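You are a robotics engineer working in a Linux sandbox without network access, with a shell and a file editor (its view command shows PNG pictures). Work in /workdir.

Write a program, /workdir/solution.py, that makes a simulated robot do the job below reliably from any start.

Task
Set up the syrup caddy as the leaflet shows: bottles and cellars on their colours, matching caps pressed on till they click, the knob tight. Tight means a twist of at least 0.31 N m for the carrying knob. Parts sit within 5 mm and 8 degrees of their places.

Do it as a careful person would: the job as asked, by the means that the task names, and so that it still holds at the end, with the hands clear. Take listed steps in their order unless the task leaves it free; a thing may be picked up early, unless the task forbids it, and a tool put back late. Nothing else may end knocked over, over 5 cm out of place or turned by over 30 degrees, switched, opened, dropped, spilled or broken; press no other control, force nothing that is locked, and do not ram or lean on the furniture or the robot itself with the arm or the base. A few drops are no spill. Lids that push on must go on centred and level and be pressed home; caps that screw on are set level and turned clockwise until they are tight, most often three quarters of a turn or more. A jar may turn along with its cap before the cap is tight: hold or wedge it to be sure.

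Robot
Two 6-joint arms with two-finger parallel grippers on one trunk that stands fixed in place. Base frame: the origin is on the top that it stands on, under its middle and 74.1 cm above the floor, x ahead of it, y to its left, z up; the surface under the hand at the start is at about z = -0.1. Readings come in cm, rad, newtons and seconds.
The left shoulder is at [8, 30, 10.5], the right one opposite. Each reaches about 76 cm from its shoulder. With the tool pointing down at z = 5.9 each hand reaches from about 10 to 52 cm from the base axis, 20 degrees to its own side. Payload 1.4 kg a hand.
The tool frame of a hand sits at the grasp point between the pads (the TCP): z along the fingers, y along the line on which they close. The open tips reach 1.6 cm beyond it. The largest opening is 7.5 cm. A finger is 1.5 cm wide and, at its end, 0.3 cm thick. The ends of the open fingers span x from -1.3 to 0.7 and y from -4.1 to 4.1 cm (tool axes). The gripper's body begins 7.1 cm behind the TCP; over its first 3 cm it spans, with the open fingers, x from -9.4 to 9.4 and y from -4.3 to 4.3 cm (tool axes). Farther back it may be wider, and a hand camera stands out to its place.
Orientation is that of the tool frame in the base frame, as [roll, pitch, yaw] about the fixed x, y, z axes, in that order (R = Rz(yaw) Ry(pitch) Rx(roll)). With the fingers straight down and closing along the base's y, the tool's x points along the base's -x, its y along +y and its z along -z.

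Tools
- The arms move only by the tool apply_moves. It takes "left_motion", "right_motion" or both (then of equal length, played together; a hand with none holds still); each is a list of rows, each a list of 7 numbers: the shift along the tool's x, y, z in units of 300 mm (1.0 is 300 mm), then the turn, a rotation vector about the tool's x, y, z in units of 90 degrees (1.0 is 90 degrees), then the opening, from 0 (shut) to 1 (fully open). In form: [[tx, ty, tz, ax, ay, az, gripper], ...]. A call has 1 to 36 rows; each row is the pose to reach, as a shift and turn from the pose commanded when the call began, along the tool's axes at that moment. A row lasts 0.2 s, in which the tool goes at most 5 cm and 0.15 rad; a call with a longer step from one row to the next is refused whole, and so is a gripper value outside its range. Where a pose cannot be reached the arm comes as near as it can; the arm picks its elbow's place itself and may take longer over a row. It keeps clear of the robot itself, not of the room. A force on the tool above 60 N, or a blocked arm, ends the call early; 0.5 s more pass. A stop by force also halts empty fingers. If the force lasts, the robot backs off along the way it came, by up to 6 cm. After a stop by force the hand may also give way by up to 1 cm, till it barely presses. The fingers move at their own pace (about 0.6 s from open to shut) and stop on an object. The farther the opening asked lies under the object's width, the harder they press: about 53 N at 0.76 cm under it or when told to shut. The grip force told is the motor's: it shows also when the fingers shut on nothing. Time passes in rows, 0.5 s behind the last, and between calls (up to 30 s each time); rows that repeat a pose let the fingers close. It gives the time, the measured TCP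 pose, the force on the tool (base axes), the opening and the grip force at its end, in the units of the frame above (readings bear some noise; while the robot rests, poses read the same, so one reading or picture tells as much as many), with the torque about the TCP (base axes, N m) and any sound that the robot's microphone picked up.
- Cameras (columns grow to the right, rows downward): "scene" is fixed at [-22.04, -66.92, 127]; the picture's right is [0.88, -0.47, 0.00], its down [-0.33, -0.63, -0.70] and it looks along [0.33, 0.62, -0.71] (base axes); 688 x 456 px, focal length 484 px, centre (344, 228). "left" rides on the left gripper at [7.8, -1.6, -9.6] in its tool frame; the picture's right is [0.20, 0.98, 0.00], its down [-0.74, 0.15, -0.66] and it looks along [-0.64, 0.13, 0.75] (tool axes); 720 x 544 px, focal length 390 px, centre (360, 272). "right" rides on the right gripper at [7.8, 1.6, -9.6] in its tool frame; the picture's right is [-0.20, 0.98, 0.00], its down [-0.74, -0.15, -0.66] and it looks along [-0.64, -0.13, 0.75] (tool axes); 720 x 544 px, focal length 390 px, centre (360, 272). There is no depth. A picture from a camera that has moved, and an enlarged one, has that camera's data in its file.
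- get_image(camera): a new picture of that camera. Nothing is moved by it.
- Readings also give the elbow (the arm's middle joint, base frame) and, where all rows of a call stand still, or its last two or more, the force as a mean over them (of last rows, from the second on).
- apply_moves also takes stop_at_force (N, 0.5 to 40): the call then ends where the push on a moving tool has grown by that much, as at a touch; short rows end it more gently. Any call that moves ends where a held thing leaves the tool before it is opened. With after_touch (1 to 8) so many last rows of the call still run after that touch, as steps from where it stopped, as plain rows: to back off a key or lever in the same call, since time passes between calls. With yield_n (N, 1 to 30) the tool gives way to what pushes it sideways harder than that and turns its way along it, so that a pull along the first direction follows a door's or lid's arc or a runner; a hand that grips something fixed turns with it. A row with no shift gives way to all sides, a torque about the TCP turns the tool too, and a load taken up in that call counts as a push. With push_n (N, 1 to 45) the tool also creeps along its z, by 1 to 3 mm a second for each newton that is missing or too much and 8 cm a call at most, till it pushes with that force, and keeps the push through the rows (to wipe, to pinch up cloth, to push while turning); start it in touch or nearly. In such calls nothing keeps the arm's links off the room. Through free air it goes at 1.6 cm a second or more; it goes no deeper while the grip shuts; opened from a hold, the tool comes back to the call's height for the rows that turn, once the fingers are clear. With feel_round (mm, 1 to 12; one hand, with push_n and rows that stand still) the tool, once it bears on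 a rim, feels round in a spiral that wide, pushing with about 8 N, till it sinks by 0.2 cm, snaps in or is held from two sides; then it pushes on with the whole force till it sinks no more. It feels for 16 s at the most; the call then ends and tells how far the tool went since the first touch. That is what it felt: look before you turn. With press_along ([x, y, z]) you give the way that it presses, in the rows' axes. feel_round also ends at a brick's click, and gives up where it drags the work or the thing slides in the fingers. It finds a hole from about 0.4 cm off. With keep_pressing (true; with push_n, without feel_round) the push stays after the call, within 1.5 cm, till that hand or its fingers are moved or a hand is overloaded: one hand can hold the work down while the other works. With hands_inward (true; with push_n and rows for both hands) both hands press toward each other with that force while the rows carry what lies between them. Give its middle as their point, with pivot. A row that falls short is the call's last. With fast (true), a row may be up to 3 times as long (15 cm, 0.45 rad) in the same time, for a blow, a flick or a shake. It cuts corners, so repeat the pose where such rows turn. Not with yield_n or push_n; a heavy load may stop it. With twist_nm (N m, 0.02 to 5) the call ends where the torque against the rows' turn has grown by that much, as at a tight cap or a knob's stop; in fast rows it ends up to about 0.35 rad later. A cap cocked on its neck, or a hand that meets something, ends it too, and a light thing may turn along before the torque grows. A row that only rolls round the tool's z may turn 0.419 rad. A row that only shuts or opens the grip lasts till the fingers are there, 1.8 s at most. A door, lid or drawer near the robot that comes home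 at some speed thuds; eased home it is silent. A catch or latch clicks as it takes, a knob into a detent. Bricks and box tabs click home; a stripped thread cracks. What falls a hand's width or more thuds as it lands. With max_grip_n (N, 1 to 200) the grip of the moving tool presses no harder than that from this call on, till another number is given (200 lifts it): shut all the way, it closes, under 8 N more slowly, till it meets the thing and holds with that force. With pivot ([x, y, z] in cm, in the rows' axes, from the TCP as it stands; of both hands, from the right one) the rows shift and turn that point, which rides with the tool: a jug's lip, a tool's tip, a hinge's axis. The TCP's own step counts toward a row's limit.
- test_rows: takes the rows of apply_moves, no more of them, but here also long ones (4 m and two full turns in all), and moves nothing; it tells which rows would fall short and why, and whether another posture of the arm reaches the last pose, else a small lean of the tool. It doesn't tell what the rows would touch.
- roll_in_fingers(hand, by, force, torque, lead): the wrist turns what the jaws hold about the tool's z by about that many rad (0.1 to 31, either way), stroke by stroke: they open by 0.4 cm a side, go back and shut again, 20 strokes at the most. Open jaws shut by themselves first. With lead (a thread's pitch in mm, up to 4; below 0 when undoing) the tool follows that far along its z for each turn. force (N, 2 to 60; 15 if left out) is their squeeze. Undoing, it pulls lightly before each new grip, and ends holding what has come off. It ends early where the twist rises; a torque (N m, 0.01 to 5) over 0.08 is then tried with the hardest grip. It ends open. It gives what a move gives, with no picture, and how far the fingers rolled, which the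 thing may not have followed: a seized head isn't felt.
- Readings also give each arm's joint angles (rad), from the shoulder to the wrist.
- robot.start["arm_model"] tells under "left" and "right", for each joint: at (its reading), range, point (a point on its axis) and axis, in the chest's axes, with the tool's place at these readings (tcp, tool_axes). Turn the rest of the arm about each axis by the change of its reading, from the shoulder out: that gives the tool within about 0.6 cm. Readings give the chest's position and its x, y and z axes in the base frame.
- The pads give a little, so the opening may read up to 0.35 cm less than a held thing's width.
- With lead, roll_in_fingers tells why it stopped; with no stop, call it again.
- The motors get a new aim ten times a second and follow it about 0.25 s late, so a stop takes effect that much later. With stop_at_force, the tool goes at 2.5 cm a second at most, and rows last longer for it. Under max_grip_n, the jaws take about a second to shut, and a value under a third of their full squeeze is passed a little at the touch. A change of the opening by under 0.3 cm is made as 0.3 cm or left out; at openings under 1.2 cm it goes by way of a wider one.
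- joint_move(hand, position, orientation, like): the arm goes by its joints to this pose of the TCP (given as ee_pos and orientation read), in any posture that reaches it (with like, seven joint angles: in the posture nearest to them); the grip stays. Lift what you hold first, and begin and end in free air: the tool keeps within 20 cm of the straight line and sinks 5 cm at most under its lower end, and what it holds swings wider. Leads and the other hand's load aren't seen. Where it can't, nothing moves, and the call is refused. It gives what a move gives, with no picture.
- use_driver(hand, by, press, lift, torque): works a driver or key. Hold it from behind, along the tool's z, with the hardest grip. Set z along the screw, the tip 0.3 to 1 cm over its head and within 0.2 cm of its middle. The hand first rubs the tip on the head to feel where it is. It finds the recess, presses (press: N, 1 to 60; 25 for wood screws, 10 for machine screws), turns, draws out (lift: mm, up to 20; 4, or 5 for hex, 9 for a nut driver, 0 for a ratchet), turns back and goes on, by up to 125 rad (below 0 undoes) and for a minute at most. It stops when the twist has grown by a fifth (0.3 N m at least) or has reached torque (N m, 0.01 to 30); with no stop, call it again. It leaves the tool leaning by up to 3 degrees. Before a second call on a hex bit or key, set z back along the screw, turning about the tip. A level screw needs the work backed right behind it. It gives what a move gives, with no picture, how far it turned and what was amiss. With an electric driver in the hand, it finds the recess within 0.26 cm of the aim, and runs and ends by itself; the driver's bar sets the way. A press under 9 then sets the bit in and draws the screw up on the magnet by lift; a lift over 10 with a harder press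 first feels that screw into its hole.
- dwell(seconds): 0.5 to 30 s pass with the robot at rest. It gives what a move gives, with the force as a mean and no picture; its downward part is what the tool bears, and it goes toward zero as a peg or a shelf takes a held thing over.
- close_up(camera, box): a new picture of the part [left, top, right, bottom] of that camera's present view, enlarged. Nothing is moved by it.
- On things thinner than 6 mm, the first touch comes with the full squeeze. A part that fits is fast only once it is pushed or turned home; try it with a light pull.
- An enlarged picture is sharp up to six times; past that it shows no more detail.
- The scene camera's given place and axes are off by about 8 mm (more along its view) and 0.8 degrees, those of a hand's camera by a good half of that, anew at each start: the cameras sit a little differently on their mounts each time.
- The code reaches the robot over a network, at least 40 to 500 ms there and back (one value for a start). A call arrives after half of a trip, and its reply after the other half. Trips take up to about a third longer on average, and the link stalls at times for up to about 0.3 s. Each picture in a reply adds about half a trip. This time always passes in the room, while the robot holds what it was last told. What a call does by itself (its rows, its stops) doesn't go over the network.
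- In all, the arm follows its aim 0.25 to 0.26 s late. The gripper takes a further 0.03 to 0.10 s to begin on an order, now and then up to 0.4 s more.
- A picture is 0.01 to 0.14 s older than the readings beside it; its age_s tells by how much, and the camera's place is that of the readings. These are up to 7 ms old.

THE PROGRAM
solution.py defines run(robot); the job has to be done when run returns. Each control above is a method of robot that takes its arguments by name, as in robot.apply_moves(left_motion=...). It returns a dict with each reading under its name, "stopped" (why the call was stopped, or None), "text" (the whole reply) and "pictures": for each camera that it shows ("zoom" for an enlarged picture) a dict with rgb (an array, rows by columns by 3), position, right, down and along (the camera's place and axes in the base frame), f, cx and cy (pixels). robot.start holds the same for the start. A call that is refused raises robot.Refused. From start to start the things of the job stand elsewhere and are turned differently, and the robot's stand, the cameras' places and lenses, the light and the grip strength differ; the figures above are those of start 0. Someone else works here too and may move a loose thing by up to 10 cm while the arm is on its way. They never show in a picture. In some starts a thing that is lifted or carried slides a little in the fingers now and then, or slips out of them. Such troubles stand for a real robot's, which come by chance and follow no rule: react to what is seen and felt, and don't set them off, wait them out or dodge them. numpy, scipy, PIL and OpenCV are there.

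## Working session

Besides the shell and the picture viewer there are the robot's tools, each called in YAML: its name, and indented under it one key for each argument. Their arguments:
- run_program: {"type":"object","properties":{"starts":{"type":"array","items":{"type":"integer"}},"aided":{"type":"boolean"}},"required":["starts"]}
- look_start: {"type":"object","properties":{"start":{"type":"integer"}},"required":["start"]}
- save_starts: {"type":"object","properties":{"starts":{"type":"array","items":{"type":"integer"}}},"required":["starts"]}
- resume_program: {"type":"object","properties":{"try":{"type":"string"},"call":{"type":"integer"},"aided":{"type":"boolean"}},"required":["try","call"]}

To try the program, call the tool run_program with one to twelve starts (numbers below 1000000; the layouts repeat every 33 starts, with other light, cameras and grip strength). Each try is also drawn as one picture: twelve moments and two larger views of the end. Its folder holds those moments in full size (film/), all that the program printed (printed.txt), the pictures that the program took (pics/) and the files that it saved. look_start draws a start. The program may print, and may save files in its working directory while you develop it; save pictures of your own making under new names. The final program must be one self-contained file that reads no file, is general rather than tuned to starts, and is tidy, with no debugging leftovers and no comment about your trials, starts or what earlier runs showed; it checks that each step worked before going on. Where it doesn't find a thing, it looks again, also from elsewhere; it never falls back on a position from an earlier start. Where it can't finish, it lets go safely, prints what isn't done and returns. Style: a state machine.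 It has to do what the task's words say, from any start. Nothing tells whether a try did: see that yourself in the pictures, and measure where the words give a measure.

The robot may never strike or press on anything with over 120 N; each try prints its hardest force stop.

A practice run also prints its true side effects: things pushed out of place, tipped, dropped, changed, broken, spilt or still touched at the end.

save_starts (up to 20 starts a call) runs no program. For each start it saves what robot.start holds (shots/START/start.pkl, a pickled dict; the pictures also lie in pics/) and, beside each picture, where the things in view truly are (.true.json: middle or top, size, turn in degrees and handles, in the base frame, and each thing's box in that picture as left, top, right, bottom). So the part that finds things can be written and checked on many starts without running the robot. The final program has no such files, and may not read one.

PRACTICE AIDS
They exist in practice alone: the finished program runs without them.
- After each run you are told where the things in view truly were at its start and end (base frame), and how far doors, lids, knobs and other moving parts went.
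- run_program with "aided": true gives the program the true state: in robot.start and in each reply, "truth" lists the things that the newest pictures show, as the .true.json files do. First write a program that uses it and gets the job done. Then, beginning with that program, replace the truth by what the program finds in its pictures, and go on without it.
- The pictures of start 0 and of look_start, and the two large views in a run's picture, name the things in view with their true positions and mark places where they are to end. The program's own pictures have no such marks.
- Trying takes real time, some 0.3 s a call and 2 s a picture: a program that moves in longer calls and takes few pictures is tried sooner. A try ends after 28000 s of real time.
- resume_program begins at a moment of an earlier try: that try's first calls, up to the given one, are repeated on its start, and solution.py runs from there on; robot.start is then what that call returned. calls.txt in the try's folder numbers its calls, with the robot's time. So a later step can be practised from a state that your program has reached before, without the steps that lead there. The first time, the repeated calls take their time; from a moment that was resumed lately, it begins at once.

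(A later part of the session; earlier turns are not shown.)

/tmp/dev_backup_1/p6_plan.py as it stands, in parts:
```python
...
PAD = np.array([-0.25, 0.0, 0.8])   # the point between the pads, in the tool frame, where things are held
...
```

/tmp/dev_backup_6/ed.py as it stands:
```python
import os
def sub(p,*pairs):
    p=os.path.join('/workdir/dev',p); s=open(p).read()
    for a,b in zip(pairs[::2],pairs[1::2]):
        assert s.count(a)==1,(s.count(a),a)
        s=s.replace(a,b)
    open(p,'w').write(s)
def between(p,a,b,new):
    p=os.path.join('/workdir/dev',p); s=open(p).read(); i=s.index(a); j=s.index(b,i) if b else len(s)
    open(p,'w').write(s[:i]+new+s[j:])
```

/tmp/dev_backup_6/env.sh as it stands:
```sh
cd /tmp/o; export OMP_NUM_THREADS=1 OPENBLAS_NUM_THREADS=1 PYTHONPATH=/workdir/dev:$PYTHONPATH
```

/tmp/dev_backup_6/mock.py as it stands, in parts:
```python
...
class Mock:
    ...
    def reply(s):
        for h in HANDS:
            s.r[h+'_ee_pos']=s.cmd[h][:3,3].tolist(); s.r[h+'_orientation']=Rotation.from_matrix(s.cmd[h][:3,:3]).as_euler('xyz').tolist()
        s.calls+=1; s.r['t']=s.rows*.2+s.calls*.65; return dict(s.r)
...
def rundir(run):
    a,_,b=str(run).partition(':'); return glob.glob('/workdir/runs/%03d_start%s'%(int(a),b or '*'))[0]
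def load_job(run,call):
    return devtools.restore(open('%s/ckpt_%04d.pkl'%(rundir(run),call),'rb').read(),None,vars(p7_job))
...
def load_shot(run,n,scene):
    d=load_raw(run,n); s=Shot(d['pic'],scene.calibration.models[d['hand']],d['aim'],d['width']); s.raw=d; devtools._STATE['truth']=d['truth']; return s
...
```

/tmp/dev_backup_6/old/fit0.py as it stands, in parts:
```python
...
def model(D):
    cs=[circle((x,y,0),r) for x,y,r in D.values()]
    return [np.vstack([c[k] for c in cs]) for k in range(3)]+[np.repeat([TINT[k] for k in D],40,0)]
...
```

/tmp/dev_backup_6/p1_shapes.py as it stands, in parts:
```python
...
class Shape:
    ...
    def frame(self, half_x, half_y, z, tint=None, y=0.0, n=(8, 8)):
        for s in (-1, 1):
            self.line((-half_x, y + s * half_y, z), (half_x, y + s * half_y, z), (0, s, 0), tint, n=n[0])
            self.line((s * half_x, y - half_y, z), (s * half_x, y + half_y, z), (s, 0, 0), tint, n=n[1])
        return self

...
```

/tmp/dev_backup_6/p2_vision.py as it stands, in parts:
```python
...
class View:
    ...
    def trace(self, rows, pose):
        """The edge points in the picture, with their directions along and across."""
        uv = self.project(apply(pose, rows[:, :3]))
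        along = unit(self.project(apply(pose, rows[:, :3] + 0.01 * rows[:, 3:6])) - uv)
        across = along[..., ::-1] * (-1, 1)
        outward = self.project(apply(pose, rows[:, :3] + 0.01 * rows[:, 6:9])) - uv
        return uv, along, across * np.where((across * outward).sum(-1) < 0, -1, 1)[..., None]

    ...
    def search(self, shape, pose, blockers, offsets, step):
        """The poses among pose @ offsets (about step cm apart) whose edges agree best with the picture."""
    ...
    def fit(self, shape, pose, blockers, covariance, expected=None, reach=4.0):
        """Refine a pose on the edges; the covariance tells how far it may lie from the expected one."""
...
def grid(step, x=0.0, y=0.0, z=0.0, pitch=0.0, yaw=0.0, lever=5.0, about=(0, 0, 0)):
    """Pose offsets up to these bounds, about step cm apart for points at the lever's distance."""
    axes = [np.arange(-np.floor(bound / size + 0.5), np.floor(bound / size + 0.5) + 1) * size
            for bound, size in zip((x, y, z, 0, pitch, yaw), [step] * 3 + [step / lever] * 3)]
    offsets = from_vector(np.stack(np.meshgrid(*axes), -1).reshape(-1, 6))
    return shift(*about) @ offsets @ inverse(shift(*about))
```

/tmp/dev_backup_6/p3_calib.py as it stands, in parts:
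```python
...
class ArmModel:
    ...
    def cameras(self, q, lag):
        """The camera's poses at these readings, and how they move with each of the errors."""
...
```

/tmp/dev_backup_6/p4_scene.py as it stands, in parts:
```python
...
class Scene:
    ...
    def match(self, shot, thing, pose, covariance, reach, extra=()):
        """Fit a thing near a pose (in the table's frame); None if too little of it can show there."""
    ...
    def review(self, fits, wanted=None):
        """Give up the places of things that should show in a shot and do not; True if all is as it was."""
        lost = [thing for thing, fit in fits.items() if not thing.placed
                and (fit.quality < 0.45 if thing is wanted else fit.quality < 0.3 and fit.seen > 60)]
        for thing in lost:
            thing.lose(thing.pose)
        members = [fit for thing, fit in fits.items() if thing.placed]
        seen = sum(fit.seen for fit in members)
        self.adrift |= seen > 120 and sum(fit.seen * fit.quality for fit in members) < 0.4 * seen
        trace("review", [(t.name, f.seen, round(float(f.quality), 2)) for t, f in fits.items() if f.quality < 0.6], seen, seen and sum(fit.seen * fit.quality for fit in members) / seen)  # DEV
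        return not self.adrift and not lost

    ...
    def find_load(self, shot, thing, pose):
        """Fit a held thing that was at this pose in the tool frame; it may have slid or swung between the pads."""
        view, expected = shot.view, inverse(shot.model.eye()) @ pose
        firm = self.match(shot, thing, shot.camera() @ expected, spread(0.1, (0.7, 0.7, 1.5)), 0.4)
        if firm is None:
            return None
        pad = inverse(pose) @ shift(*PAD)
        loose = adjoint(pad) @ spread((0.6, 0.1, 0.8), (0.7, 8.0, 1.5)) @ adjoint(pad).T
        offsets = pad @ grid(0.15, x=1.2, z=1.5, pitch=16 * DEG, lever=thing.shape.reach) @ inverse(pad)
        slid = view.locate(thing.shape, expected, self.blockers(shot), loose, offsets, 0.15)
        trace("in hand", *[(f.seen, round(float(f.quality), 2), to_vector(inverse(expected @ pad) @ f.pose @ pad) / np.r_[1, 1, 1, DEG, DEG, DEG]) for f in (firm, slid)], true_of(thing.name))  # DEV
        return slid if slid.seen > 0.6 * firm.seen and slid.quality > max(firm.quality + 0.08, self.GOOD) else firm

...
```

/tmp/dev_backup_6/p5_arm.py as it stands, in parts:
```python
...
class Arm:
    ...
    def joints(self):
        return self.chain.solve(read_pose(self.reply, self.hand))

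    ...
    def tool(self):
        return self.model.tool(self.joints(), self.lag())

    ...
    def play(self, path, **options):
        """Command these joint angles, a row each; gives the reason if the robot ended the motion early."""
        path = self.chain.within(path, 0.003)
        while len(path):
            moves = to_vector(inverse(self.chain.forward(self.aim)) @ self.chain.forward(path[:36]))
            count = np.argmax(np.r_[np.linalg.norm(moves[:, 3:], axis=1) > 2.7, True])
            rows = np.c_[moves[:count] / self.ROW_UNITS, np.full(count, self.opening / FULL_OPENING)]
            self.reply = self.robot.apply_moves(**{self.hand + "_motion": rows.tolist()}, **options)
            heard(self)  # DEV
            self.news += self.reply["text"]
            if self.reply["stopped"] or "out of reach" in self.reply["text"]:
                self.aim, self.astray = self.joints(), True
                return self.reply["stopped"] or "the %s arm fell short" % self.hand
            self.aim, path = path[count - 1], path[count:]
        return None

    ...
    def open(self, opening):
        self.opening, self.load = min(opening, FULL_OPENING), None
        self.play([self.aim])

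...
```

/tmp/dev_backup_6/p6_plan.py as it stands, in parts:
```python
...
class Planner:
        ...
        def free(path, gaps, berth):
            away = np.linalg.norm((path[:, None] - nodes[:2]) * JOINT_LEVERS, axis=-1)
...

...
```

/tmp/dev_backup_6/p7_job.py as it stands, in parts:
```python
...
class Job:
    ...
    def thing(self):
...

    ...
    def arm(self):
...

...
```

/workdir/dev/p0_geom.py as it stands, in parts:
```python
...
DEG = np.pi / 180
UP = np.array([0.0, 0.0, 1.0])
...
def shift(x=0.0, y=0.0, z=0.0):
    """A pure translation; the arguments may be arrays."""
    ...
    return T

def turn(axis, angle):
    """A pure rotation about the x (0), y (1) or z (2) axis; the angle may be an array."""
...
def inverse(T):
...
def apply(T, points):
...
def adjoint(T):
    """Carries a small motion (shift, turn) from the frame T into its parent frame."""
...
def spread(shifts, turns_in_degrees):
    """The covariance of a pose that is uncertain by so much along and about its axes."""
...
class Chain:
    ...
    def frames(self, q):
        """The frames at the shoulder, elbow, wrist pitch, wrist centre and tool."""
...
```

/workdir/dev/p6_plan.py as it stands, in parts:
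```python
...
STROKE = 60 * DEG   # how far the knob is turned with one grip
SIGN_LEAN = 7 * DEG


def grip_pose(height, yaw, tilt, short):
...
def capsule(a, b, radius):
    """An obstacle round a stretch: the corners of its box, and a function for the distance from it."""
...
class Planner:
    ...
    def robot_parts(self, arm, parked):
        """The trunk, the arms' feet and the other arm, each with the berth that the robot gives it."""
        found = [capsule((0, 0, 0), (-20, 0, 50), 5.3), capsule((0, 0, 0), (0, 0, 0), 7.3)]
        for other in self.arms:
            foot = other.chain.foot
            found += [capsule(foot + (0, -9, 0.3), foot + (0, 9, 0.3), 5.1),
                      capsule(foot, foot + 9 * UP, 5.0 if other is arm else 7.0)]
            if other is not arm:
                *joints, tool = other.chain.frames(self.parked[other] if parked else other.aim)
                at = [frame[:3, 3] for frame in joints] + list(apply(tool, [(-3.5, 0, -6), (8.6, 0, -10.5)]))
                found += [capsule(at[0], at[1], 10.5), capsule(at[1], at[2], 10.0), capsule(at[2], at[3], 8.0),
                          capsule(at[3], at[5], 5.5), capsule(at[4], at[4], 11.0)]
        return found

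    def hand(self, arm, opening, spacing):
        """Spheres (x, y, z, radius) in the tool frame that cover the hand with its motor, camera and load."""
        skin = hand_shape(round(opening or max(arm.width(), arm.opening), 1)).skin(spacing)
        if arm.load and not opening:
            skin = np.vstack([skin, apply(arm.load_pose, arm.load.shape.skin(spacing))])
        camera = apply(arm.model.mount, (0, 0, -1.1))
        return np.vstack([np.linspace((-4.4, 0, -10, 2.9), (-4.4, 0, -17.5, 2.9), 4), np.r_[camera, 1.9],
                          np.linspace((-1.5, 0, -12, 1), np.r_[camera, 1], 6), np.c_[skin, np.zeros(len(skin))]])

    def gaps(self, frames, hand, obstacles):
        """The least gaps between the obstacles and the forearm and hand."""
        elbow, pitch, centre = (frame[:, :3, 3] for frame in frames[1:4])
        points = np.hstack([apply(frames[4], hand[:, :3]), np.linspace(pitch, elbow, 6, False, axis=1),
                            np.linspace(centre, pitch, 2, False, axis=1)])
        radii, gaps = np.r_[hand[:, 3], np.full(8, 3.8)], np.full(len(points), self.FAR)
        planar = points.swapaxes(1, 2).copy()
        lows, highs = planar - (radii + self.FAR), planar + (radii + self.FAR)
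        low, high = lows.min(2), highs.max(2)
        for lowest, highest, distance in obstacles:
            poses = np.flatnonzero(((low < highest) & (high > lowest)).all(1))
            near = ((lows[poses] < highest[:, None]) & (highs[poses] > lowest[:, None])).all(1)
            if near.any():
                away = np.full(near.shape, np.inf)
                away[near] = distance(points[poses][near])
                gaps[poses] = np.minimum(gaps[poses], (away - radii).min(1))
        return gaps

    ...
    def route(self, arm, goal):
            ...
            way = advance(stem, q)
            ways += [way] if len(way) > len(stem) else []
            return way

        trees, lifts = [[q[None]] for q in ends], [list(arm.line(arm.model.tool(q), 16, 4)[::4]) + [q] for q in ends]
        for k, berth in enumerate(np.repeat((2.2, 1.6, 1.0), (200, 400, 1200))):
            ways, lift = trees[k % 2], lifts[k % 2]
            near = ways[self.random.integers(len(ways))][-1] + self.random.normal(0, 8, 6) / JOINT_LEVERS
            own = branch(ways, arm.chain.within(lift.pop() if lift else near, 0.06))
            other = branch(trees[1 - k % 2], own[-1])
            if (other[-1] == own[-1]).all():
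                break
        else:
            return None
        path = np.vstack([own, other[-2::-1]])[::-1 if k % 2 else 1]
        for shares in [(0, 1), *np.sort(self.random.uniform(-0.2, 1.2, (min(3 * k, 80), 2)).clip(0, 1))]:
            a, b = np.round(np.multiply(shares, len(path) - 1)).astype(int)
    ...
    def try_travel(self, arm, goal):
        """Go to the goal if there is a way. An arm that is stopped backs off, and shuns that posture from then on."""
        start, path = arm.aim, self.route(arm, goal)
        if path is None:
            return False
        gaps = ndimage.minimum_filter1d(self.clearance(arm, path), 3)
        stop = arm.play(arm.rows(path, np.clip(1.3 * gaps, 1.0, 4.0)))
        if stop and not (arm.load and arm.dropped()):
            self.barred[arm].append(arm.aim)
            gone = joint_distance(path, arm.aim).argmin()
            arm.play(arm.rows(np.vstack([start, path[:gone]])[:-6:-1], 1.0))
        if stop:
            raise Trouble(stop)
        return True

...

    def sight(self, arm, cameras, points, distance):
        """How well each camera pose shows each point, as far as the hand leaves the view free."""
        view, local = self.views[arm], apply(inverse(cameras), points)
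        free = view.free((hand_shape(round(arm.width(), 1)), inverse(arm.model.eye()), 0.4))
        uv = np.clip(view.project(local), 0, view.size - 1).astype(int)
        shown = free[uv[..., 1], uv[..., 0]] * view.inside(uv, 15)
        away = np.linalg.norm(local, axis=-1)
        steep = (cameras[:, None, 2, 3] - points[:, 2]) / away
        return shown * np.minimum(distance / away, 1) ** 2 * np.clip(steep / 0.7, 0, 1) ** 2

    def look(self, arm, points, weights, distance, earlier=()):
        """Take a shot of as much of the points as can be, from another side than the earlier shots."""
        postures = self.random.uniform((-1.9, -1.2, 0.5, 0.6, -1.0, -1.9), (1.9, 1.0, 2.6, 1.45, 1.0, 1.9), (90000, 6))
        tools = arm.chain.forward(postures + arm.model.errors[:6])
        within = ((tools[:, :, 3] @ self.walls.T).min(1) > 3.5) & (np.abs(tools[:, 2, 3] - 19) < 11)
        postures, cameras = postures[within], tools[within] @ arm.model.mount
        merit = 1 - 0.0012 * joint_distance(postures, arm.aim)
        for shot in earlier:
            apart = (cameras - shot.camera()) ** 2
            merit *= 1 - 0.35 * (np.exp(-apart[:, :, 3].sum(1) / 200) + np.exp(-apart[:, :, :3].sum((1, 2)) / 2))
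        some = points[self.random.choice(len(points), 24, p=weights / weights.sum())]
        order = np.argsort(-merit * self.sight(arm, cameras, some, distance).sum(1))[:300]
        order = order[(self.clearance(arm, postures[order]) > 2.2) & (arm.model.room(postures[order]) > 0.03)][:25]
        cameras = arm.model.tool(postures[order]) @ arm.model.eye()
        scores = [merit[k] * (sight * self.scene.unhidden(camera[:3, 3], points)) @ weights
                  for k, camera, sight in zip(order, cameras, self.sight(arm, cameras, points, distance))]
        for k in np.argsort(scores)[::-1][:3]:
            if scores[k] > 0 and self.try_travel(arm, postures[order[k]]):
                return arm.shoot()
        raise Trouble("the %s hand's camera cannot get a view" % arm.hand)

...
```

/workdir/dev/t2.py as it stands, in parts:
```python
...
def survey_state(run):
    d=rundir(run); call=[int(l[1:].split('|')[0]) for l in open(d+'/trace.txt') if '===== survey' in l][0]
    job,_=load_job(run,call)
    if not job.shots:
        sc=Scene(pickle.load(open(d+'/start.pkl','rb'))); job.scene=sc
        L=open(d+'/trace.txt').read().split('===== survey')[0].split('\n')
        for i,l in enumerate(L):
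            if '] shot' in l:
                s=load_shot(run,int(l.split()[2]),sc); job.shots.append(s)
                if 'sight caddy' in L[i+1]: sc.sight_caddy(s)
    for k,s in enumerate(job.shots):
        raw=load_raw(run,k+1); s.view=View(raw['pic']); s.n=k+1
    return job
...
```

```bash
cd /workdir/dev; python - <<'E'
from ed import *
# wrist motor
sub('p6_plan.py','''        """The least gaps between the obstacles and the forearm and hand."""
        elbow, pitch, centre = (frame[:, :3, 3] for frame in frames[1:4])
        points = np.hstack([apply(frames[4], hand[:, :3]), np.linspace(pitch, elbow, 6, False, axis=1),
                            np.linspace(centre, pitch, 2, False, axis=1)])
        radii, gaps = np.r_[hand[:, 3], np.full(8, 3.8)], np.full(len(points), self.FAR)
''','''        """The least gaps between the obstacles and the forearm, wrist and hand."""
        elbow, pitch, centre = (frame[:, :3, 3] for frame in frames[1:4])
        points = np.hstack([apply(frames[4], hand[:, :3]), np.linspace(pitch, elbow, 6, False, axis=1),
                            np.linspace(centre, pitch, 2, False, axis=1),
                            apply(frames[3], [WRIST_MOTOR / 2, WRIST_MOTOR])])
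        radii, gaps = np.r_[hand[:, 3], np.full(10, 3.8)], np.full(len(points), self.FAR)
''','''                          capsule(at[3], at[5], 5.5), capsule(at[4], at[4], 11.0)]
''','''                          capsule(at[3], at[5], 5.5), capsule(at[4], at[4], 11.0),
                          capsule(at[3], apply(joints[3], WRIST_MOTOR), 7.0)]
''','''SIGN_LEAN = 7 * DEG
''','''SIGN_LEAN = 7 * DEG
WRIST_MOTOR = np.array([-6.6, 0.0, 0.0])    # how far it stands out from the wrist's centre
''','lift.pop() if lift else near, 0.06)','lift.pop() if lift else near, 0.08)',
# facing
'''    def sight(self, arm, cameras, points, distance):
        """How well each camera pose shows each point, as far as the hand leaves the view free."""
''','''    def sight(self, arm, cameras, points, distance, normal=UP):
        """How well each camera pose shows each point of a surface, as far as the hand leaves the view free."""
''','''        steep = (cameras[:, None, 2, 3] - points[:, 2]) / away
''','''        steep = np.abs((cameras[:, None, :3, 3] - points) @ normal) / away
''','''    def look(self, arm, points, weights, distance, earlier=()):''','''    def look(self, arm, points, weights, distance, earlier, normal=UP):''',
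'self.sight(arm, cameras, some, distance)','self.sight(arm, cameras, some, distance, normal)',
'self.sight(arm, cameras, points, distance))]','self.sight(arm, cameras, points, distance, normal))]')
sub('p5_arm.py','''            if self.reply["stopped"] or "out of reach" in self.reply["text"]:
''','''            if self.reply["stopped"] or "out of reach" in self.reply["text"] and not np.allclose(moves, 0):
''')
sub('p6_plan.py','''            self.barred[arm].append(arm.aim)
''','''            self.barred[arm].append(arm.aim)
            self.scene.adrift |= bool(self.trays and arm.reply["stopped"])
''')
sub('p4_scene.py','''        self.adrift |= seen > 120 and sum(fit.seen * fit.quality for fit in members) < 0.4 * seen
''','''        self.adrift |= sum(fit.seen * fit.quality for fit in members) < 0.45 * seen - 15
''','''        pad = inverse(pose) @ shift(*PAD)
        loose = adjoint(pad) @ spread((0.6, 0.1, 0.8), (0.7, 8.0, 1.5)) @ adjoint(pad).T
        offsets = pad @ grid(0.15, x=1.2, z=1.5, pitch=16 * DEG, lever=thing.shape.reach) @ inverse(pad)
''','''        x, _, z = -shot.model.tool(shot.q)[2, :3]
        pad = inverse(pose) @ shift(*PAD) @ turn(1, np.arctan2(x, z))     # its z points down, the way that things slide
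        loose = adjoint(pad) @ spread((0.12, 0.1, 0.8), (0.7, 8.0, 1.5)) @ adjoint(pad).T
        offsets = pad @ grid(0.15, x=0.45, z=1.5, pitch=16 * DEG, lever=thing.shape.reach) @ inverse(pad)
''')
E
. env.sh; cat > /tmp/o/ih.py <<'E'
"""replay first in-hand fits"""
from mock import *
import sys,re
want=sys.argv[1]
for d in sys.argv[2:]:
    lines=open(rundir(d)+'/trace.txt').read().split('\n')
    for i,l in enumerate(lines):
        m=re.match(r'\[(\d+)\|.*===== line_up (.*)',l)
        if not m or not re.search(want,m.group(2)): continue
        job,_=load_job(d,int(m.group(1)))
        j=next((k for k in range(i,min(i+14,len(lines))) if 'in hand' in lines[k]),None)
        if j is None or not job.grasp: continue
        n=int(re.search(r'shot (\d+)',lines[j-1]).group(1)); shot=load_shot(d,n,job.scene)
        builtins.trace=lambda *a: print(d,m.group(2),n,*[re.sub(r' +',' ',str(x)).replace('array','') for x in a[1:3]],end=' ')
        f=job.scene.find_load(shot,job.thing,shot.raw['load_pose']); print('->',f and round(f.quality,2))
E
python ih.py sign 24:0 25:19 27:18 35:{38,47,49,51,66,68,74,76,77,78,79,81} 37:{102,103,105,106,108,111,113,116,117,118}; python ih.py 'cap' 25:14; python ih.py 'plate' 25:18;  python ih.py 'white' 25:39; python ih.py 'blue b' 25:7 25:4; python ih.py 'yellow b' 35:51;  python ih.py spacer 35:66 35:49 37:103 37:116 37:117
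```

```text
24:0 sign 106 (46, 0.76, ([ 0.21, 0.05, 0.15, 0.73, -1.19, -0.03])) (40, 1.0, ([-0.04, -0.05, 0.65, 0.36, -2.77, -0.23])) -> 1.0
25:19 sign 107 (41, 0.39, ([ 0.28, 0.36, 0.12, 0.39, -0.21, 4.27])) (42, 0.76, ([ 0.03, -0.03, 1.39, 0.63, 0.19, 0.05])) -> 0.76
27:18 sign 108 (37, 0.84, ([-0.1 , -0.03, -0.02, 0.02, 0.12, 0.11])) (38, 0.82, ([-0.06, -0.02, -0.08, 0.05, -0.08, 0.15])) -> 0.84
27:18 sign 111 (35, 0.89, ([-0.01, 0.01, 0.02, -0.02, 0.01, -0.27])) (35, 0.86, ([-0.04, 0. , 0.05, -0.06, 0.11, -0.35])) -> 0.89
35:38 sign 106 (38, 0.95, ([-0.12, -0.03, -0.03, 0.1 , -0.1 , 0.07])) (38, 0.95, ([-0.06, -0.02, -0.12, 0.18, -0.37, 0.11])) -> 0.95
35:47 sign 113 (38, 0.79, ([-0.01, 0.09, 0.04, 0.62, 0.36, 0.4 ])) (38, 0.79, ([-0.08, 0.07, 0.24, 0.28, 1.84, 0.61])) -> 0.79
35:49 sign 106 (39, 1.0, ([ 0.03, 0.01, 0.06, -0.1 , -0.21, -0.03])) (39, 1.0, ([-0.03, 0. , 0.13, -0.18, 0.09, -0.08])) -> 1.0
35:49 sign 108 (39, 1.0, ([-0.01, -0. , 0.01, 0. , 0.21, -0.03])) (39, 1.0, ([-0.02, -0. , 0.03, -0.01, 0.31, -0.05])) -> 1.0
35:51 sign 125 (40, 0.9, ([-0.06, 0.07, 0.06, 0.27, -0.22, 0.08])) (40, 0.9, ([-0.13, 0.04, 0.16, 0.2 , 0.04, 0.22])) -> 0.9
35:66 sign 108 (39, 1.0, ([-0.04, 0.13, 0.01, 0.18, -0.02, -0.54])) (39, 1.0, ([-0.07, 0.13, 0.05, 0.12, 0.08, -0.56])) -> 1.0
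35:68 sign 118 (40, 0.97, ([-0.02, 0.03, 0.07, 0.16, -0.38, -0.31])) (40, 0.97, ([-0.07, 0.02, 0.13, 0.08, -0.14, -0.33])) -> 0.98
35:74 sign 110 (39, 0.87, ([-0.08, 0.03, 0.04, 0.51, -0.06, -0.68])) (39, 0.87, ([-0.08, 0.03, 0.04, 0.51, -0.09, -0.67])) -> 0.87
35:76 sign 106 (41, 0.78, ([ 0.09, 0.02, 0.02, 0.09, -0.33, 0.33])) (42, 0.83, ([ 0.06, -0. , 0.64, -0.89, 6.44, 0.85])) -> 0.78
35:77 sign 109 (37, 0.78, ([-0.11, 0.02, -0.04, 0.15, -0.02, 0.76])) (37, 0.78, ([-0.06, 0.03, -0.09, 0.2 , -0.3 , 0.78])) -> 0.78
35:78 sign 119 (40, 0.93, ([-0.06, -0.01, 0.03, 0.05, 0.08, -0.5 ])) (38, 0.95, ([-0.08, -0.02, 0.08, -0.03, 0.18, -0.52])) -> 0.92
35:79 sign 107 (40, 0.7, ([-0.01, -0.01, 0. , -0.04, 0.6 , -0.08])) (39, 0.67, ([-0.01, -0.02, 0.16, -0.53, 2.9 , 0.03])) -> 0.7
35:81 sign 106 (39, 0.82, ([-0.04, 0.12, -0. , 0.22, 0.15, 0.34])) (39, 0.79, ([-0.05, 0.12, 0.01, 0.16, 0.08, 0.36])) -> 0.82
37:102 sign 105 (38, 0.87, ([-0.09, 0.05, 0.02, 0.08, 0.38, 0.69])) (38, 0.87, ([-0.12, 0.05, 0.08, 0.01, 0.55, 0.61])) -> 0.87
37:103 sign 104 (41, 0.93, ([ 0.07, 0.09, 0.08, -0.12, 0.02, 0.02])) (39, 0.92, ([-0.04, 0.06, 0.24, -0.25, 0.47, 0.11])) -> 0.93
37:105 sign 119 (40, 0.8, ([ 0.04, -0.06, 0.03, 0.17, 0.44, -0.61])) (38, 0.82, ([ 0.03, -0.11, 0.41, -0.68, 4.98, 0.35])) -> 0.8
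37:106 sign 107 (40, 0.9, ([-0.05, -0.01, 0.02, 0.47, -0.05, 0. ])) (40, 0.9, ([-0.08, -0.02, 0.06, 0.48, 0.05, 0.06])) -> 0.9
37:108 sign 111 (40, 0.85, ([ 0.02, -0.04, -0.01, -0.03, 0.17, -0.17])) (40, 0.9, ([ 0.04, -0.08, 0.33, -0.94, 5.03, 0.57])) -> 0.85
37:111 sign 107 (42, 0.74, ([-0.03, 0.03, -0.01, 0.33, 0.4 , 0.07])) (40, 0.78, ([-0.03, 0.03, -0. , 0.35, 0.41, 0.05])) -> 0.74
37:113 sign 109 (41, 0.8, ([-0.07, -0.13, -0.02, 0.07, 0.54, 0. ])) (41, 0.8, ([-0.04, -0.12, -0.08, 0.2 , 0.41, 0.15])) -> 0.8
37:116 sign 107 (40, 0.8, ([ 0.01, -0.02, 0.02, -0.35, -0.12, 0.37])) (40, 0.85, ([ 0. , -0.05, 0.23, -1.13, 2.4 , 0.88])) -> 0.8
37:117 sign 110 (38, 0.71, ([-0.15, 0.06, 0. , 0.4 , 0.61, -0.24])) (38, 0.74, ([-0.14, 0.01, 0.17, 0.08, -0.23, 0.11])) -> 0.71
37:118 sign 112 (41, 0.78, ([-0.01, 0.02, 0.05, 0.39, -0.12, 0.33])) (41, 0.85, ([-0.1 , 0.01, 0.19, 0.28, 0.22, -0.11])) -> 0.78
25:14 green cap 90 (65, 0.74, ([-0.05, 0.06, -0.07, 0.33, 0.19, 0. ])) (65, 0.74, ([-0.04, 0.06, -0.08, 0.31, 0.18, -0.02])) -> 0.74
25:14 blue cap 95 (64, 0.2, ([-0.03, -0.05, -0.09, -0.4 , 0. , 0.01])) (70, 0.71, ([-0. , 0.05, 0.44, -0.19, 1.39, 0.01])) -> 0.71
25:14 red cap 101 (71, 0.75, ([ 0.01, 0.01, -0.05, 0.41, -0.04, 0. ])) (71, 0.75, ([ 0.02, 0.01, -0.05, 0.42, -0.03, 0.01])) -> 0.75
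25:14 yellow cap 106 (43, 0.91, ([-0.14, -0.07, -0.06, 0.02, 0.05, 0.01])) (44, 0.89, ([-0.14, -0.07, -0.06, 0.01, 0.03, -0. ])) -> 0.91
25:14 yellow cap 110 (63, 0.29, ([ 0. , 0.02, 0.07, -0.14, 0.46, -0.02])) (66, 0.85, ([ -0.01, 0.06, 0.06, 0.94, -14.73, 0.05])) -> 0.85
25:18 guide plate 29 (208, 0.27, ([ 0.25, -0.19, -0. , 0.72, 0.44, -0.64])) (213, 0.9, ([-0.07, 0.02, 0.47, -0.28, -0.19, -0.21])) -> 0.9
25:39 white cellar 38 (80, 0.33, ([-0.15, 0.04, -0.09, -0.16, 0.78, -0. ])) (75, 0.97, ([ 0.04, 0.06, 0.87, -0.11, -0.36, 0.03])) -> 0.97
25:7 blue bottle 74 (92, 0.87, ([-0.01, -0.12, -0.08, -0.57, -0.59, 0.01])) (93, 0.65, ([-0.24, -0.08, 0.16, 0.1 , -0.01, 0.11])) -> 0.87
25:7 blue bottle 79 (90, 0.28, ([-0.07, 0.2 , -0.02, 0.75, 0.59, -0.01])) (91, 0.62, ([ 0.05, -0.02, -0.15, -0.16, 9.35, 0.01])) -> 0.62
25:4 blue bottle 72 (92, 0.79, ([ 0.03, 0.14, -0.05, 0.09, -0.01, -0. ])) (92, 0.93, ([ 0.46, 0.2 , -0.31, 0.83, -3.23, 0.21])) -> 0.93
35:51 yellow bottle 98 (84, 0.98, ([ 0.01, -0.03, -0.1 , 0.7 , 0.07, -0. ])) (83, 0.83, ([ 0.22, 0.02, -0.35, 0.97, -1.25, -0.03])) -> 0.98
35:51 yellow bottle 100 (83, 0.41, ([ 0.01, 0.01, 0.02, -0.27, 0.27, -0. ])) (84, 0.99, ([-0.02, 0. , -0.06, 0.21, 7.1 , -0.01])) -> 0.99
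35:66 short spacer 23 (62, 0.5, ([-0.01, -0.16, -0.11, -0.36, 0.2 , -0.01])) (59, 0.44, ([ 0.12, -0.07, -0.23, 0.29, -8.85, -0.07])) -> 0.5
35:66 long spacer 45 (71, 0.21, ([-0.07, 0.05, -0.2 , -0.06, 0.82, 0. ])) (81, 0.58, ([ 0.06, 0.02, 0.71, -0.59, -0.64, 0.02])) -> 0.58
35:49 short spacer 22 (69, 0.42, ([-0.05, 0.14, 0. , -0. , -1.36, -0. ])) (66, 0.39, ([ 0.4 , 0.03, -0.56, -0.36, -5.24, 0.22])) -> 0.42
35:49 long spacer 43 (85, 0.67, ([-0.06, -0.04, -0.02, -0.89, 0.9 , -0. ])) (83, 0.65, ([ 0.25, 0.02, -0.3 , -0.57, -1.19, -0.05])) -> 0.67
37:103 short spacer 23 (69, 0.62, ([ 0.08, 0.03, -0.14, 0.22, -1.1 , -0.03])) (69, 0.7, ([ 0.28, 0.07, -0.31, 0.61, -3.51, -0.02])) -> 0.62
37:103 long spacer 44 (80, 0.71, ([-0.03, -0. , -0.02, -0.43, 0.27, 0. ])) (81, 0.69, ([ 0.1 , 0.03, -0.1 , -0.13, -0.9 , 0.01])) -> 0.71
37:116 short spacer 22 (74, 0.51, ([-0.04, 0.05, -0.1 , 0.43, -0.84, 0. ])) (73, 0.58, ([ 0.34, -0. , -0.52, 0.22, -3.58, 0.02])) -> 0.51
37:116 long spacer 44 (85, 0.72, ([-0.01, -0.07, 0.02, 0.25, 0.18, -0. ])) (85, 0.72, ([-0.02, -0.07, 0.03, 0.26, 0.25, 0.01])) -> 0.72
37:117 short spacer 28 (64, 0.39, ([-0.08, 0.05, 0.01, 0.24, -0.88, -0. ])) (64, 0.52, ([ 0.22, 0.12, -0.35, 0.31, -3.38, -0.01])) -> 0.39
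37:117 long spacer 48 (78, 0.67, ([-0.01, 0.08, -0.03, 0.36, -0.78, -0.01])) (80, 0.68, ([ 0.01, 0.08, -0.04, 0.34, -0.96, -0.04])) -> 0.67
```

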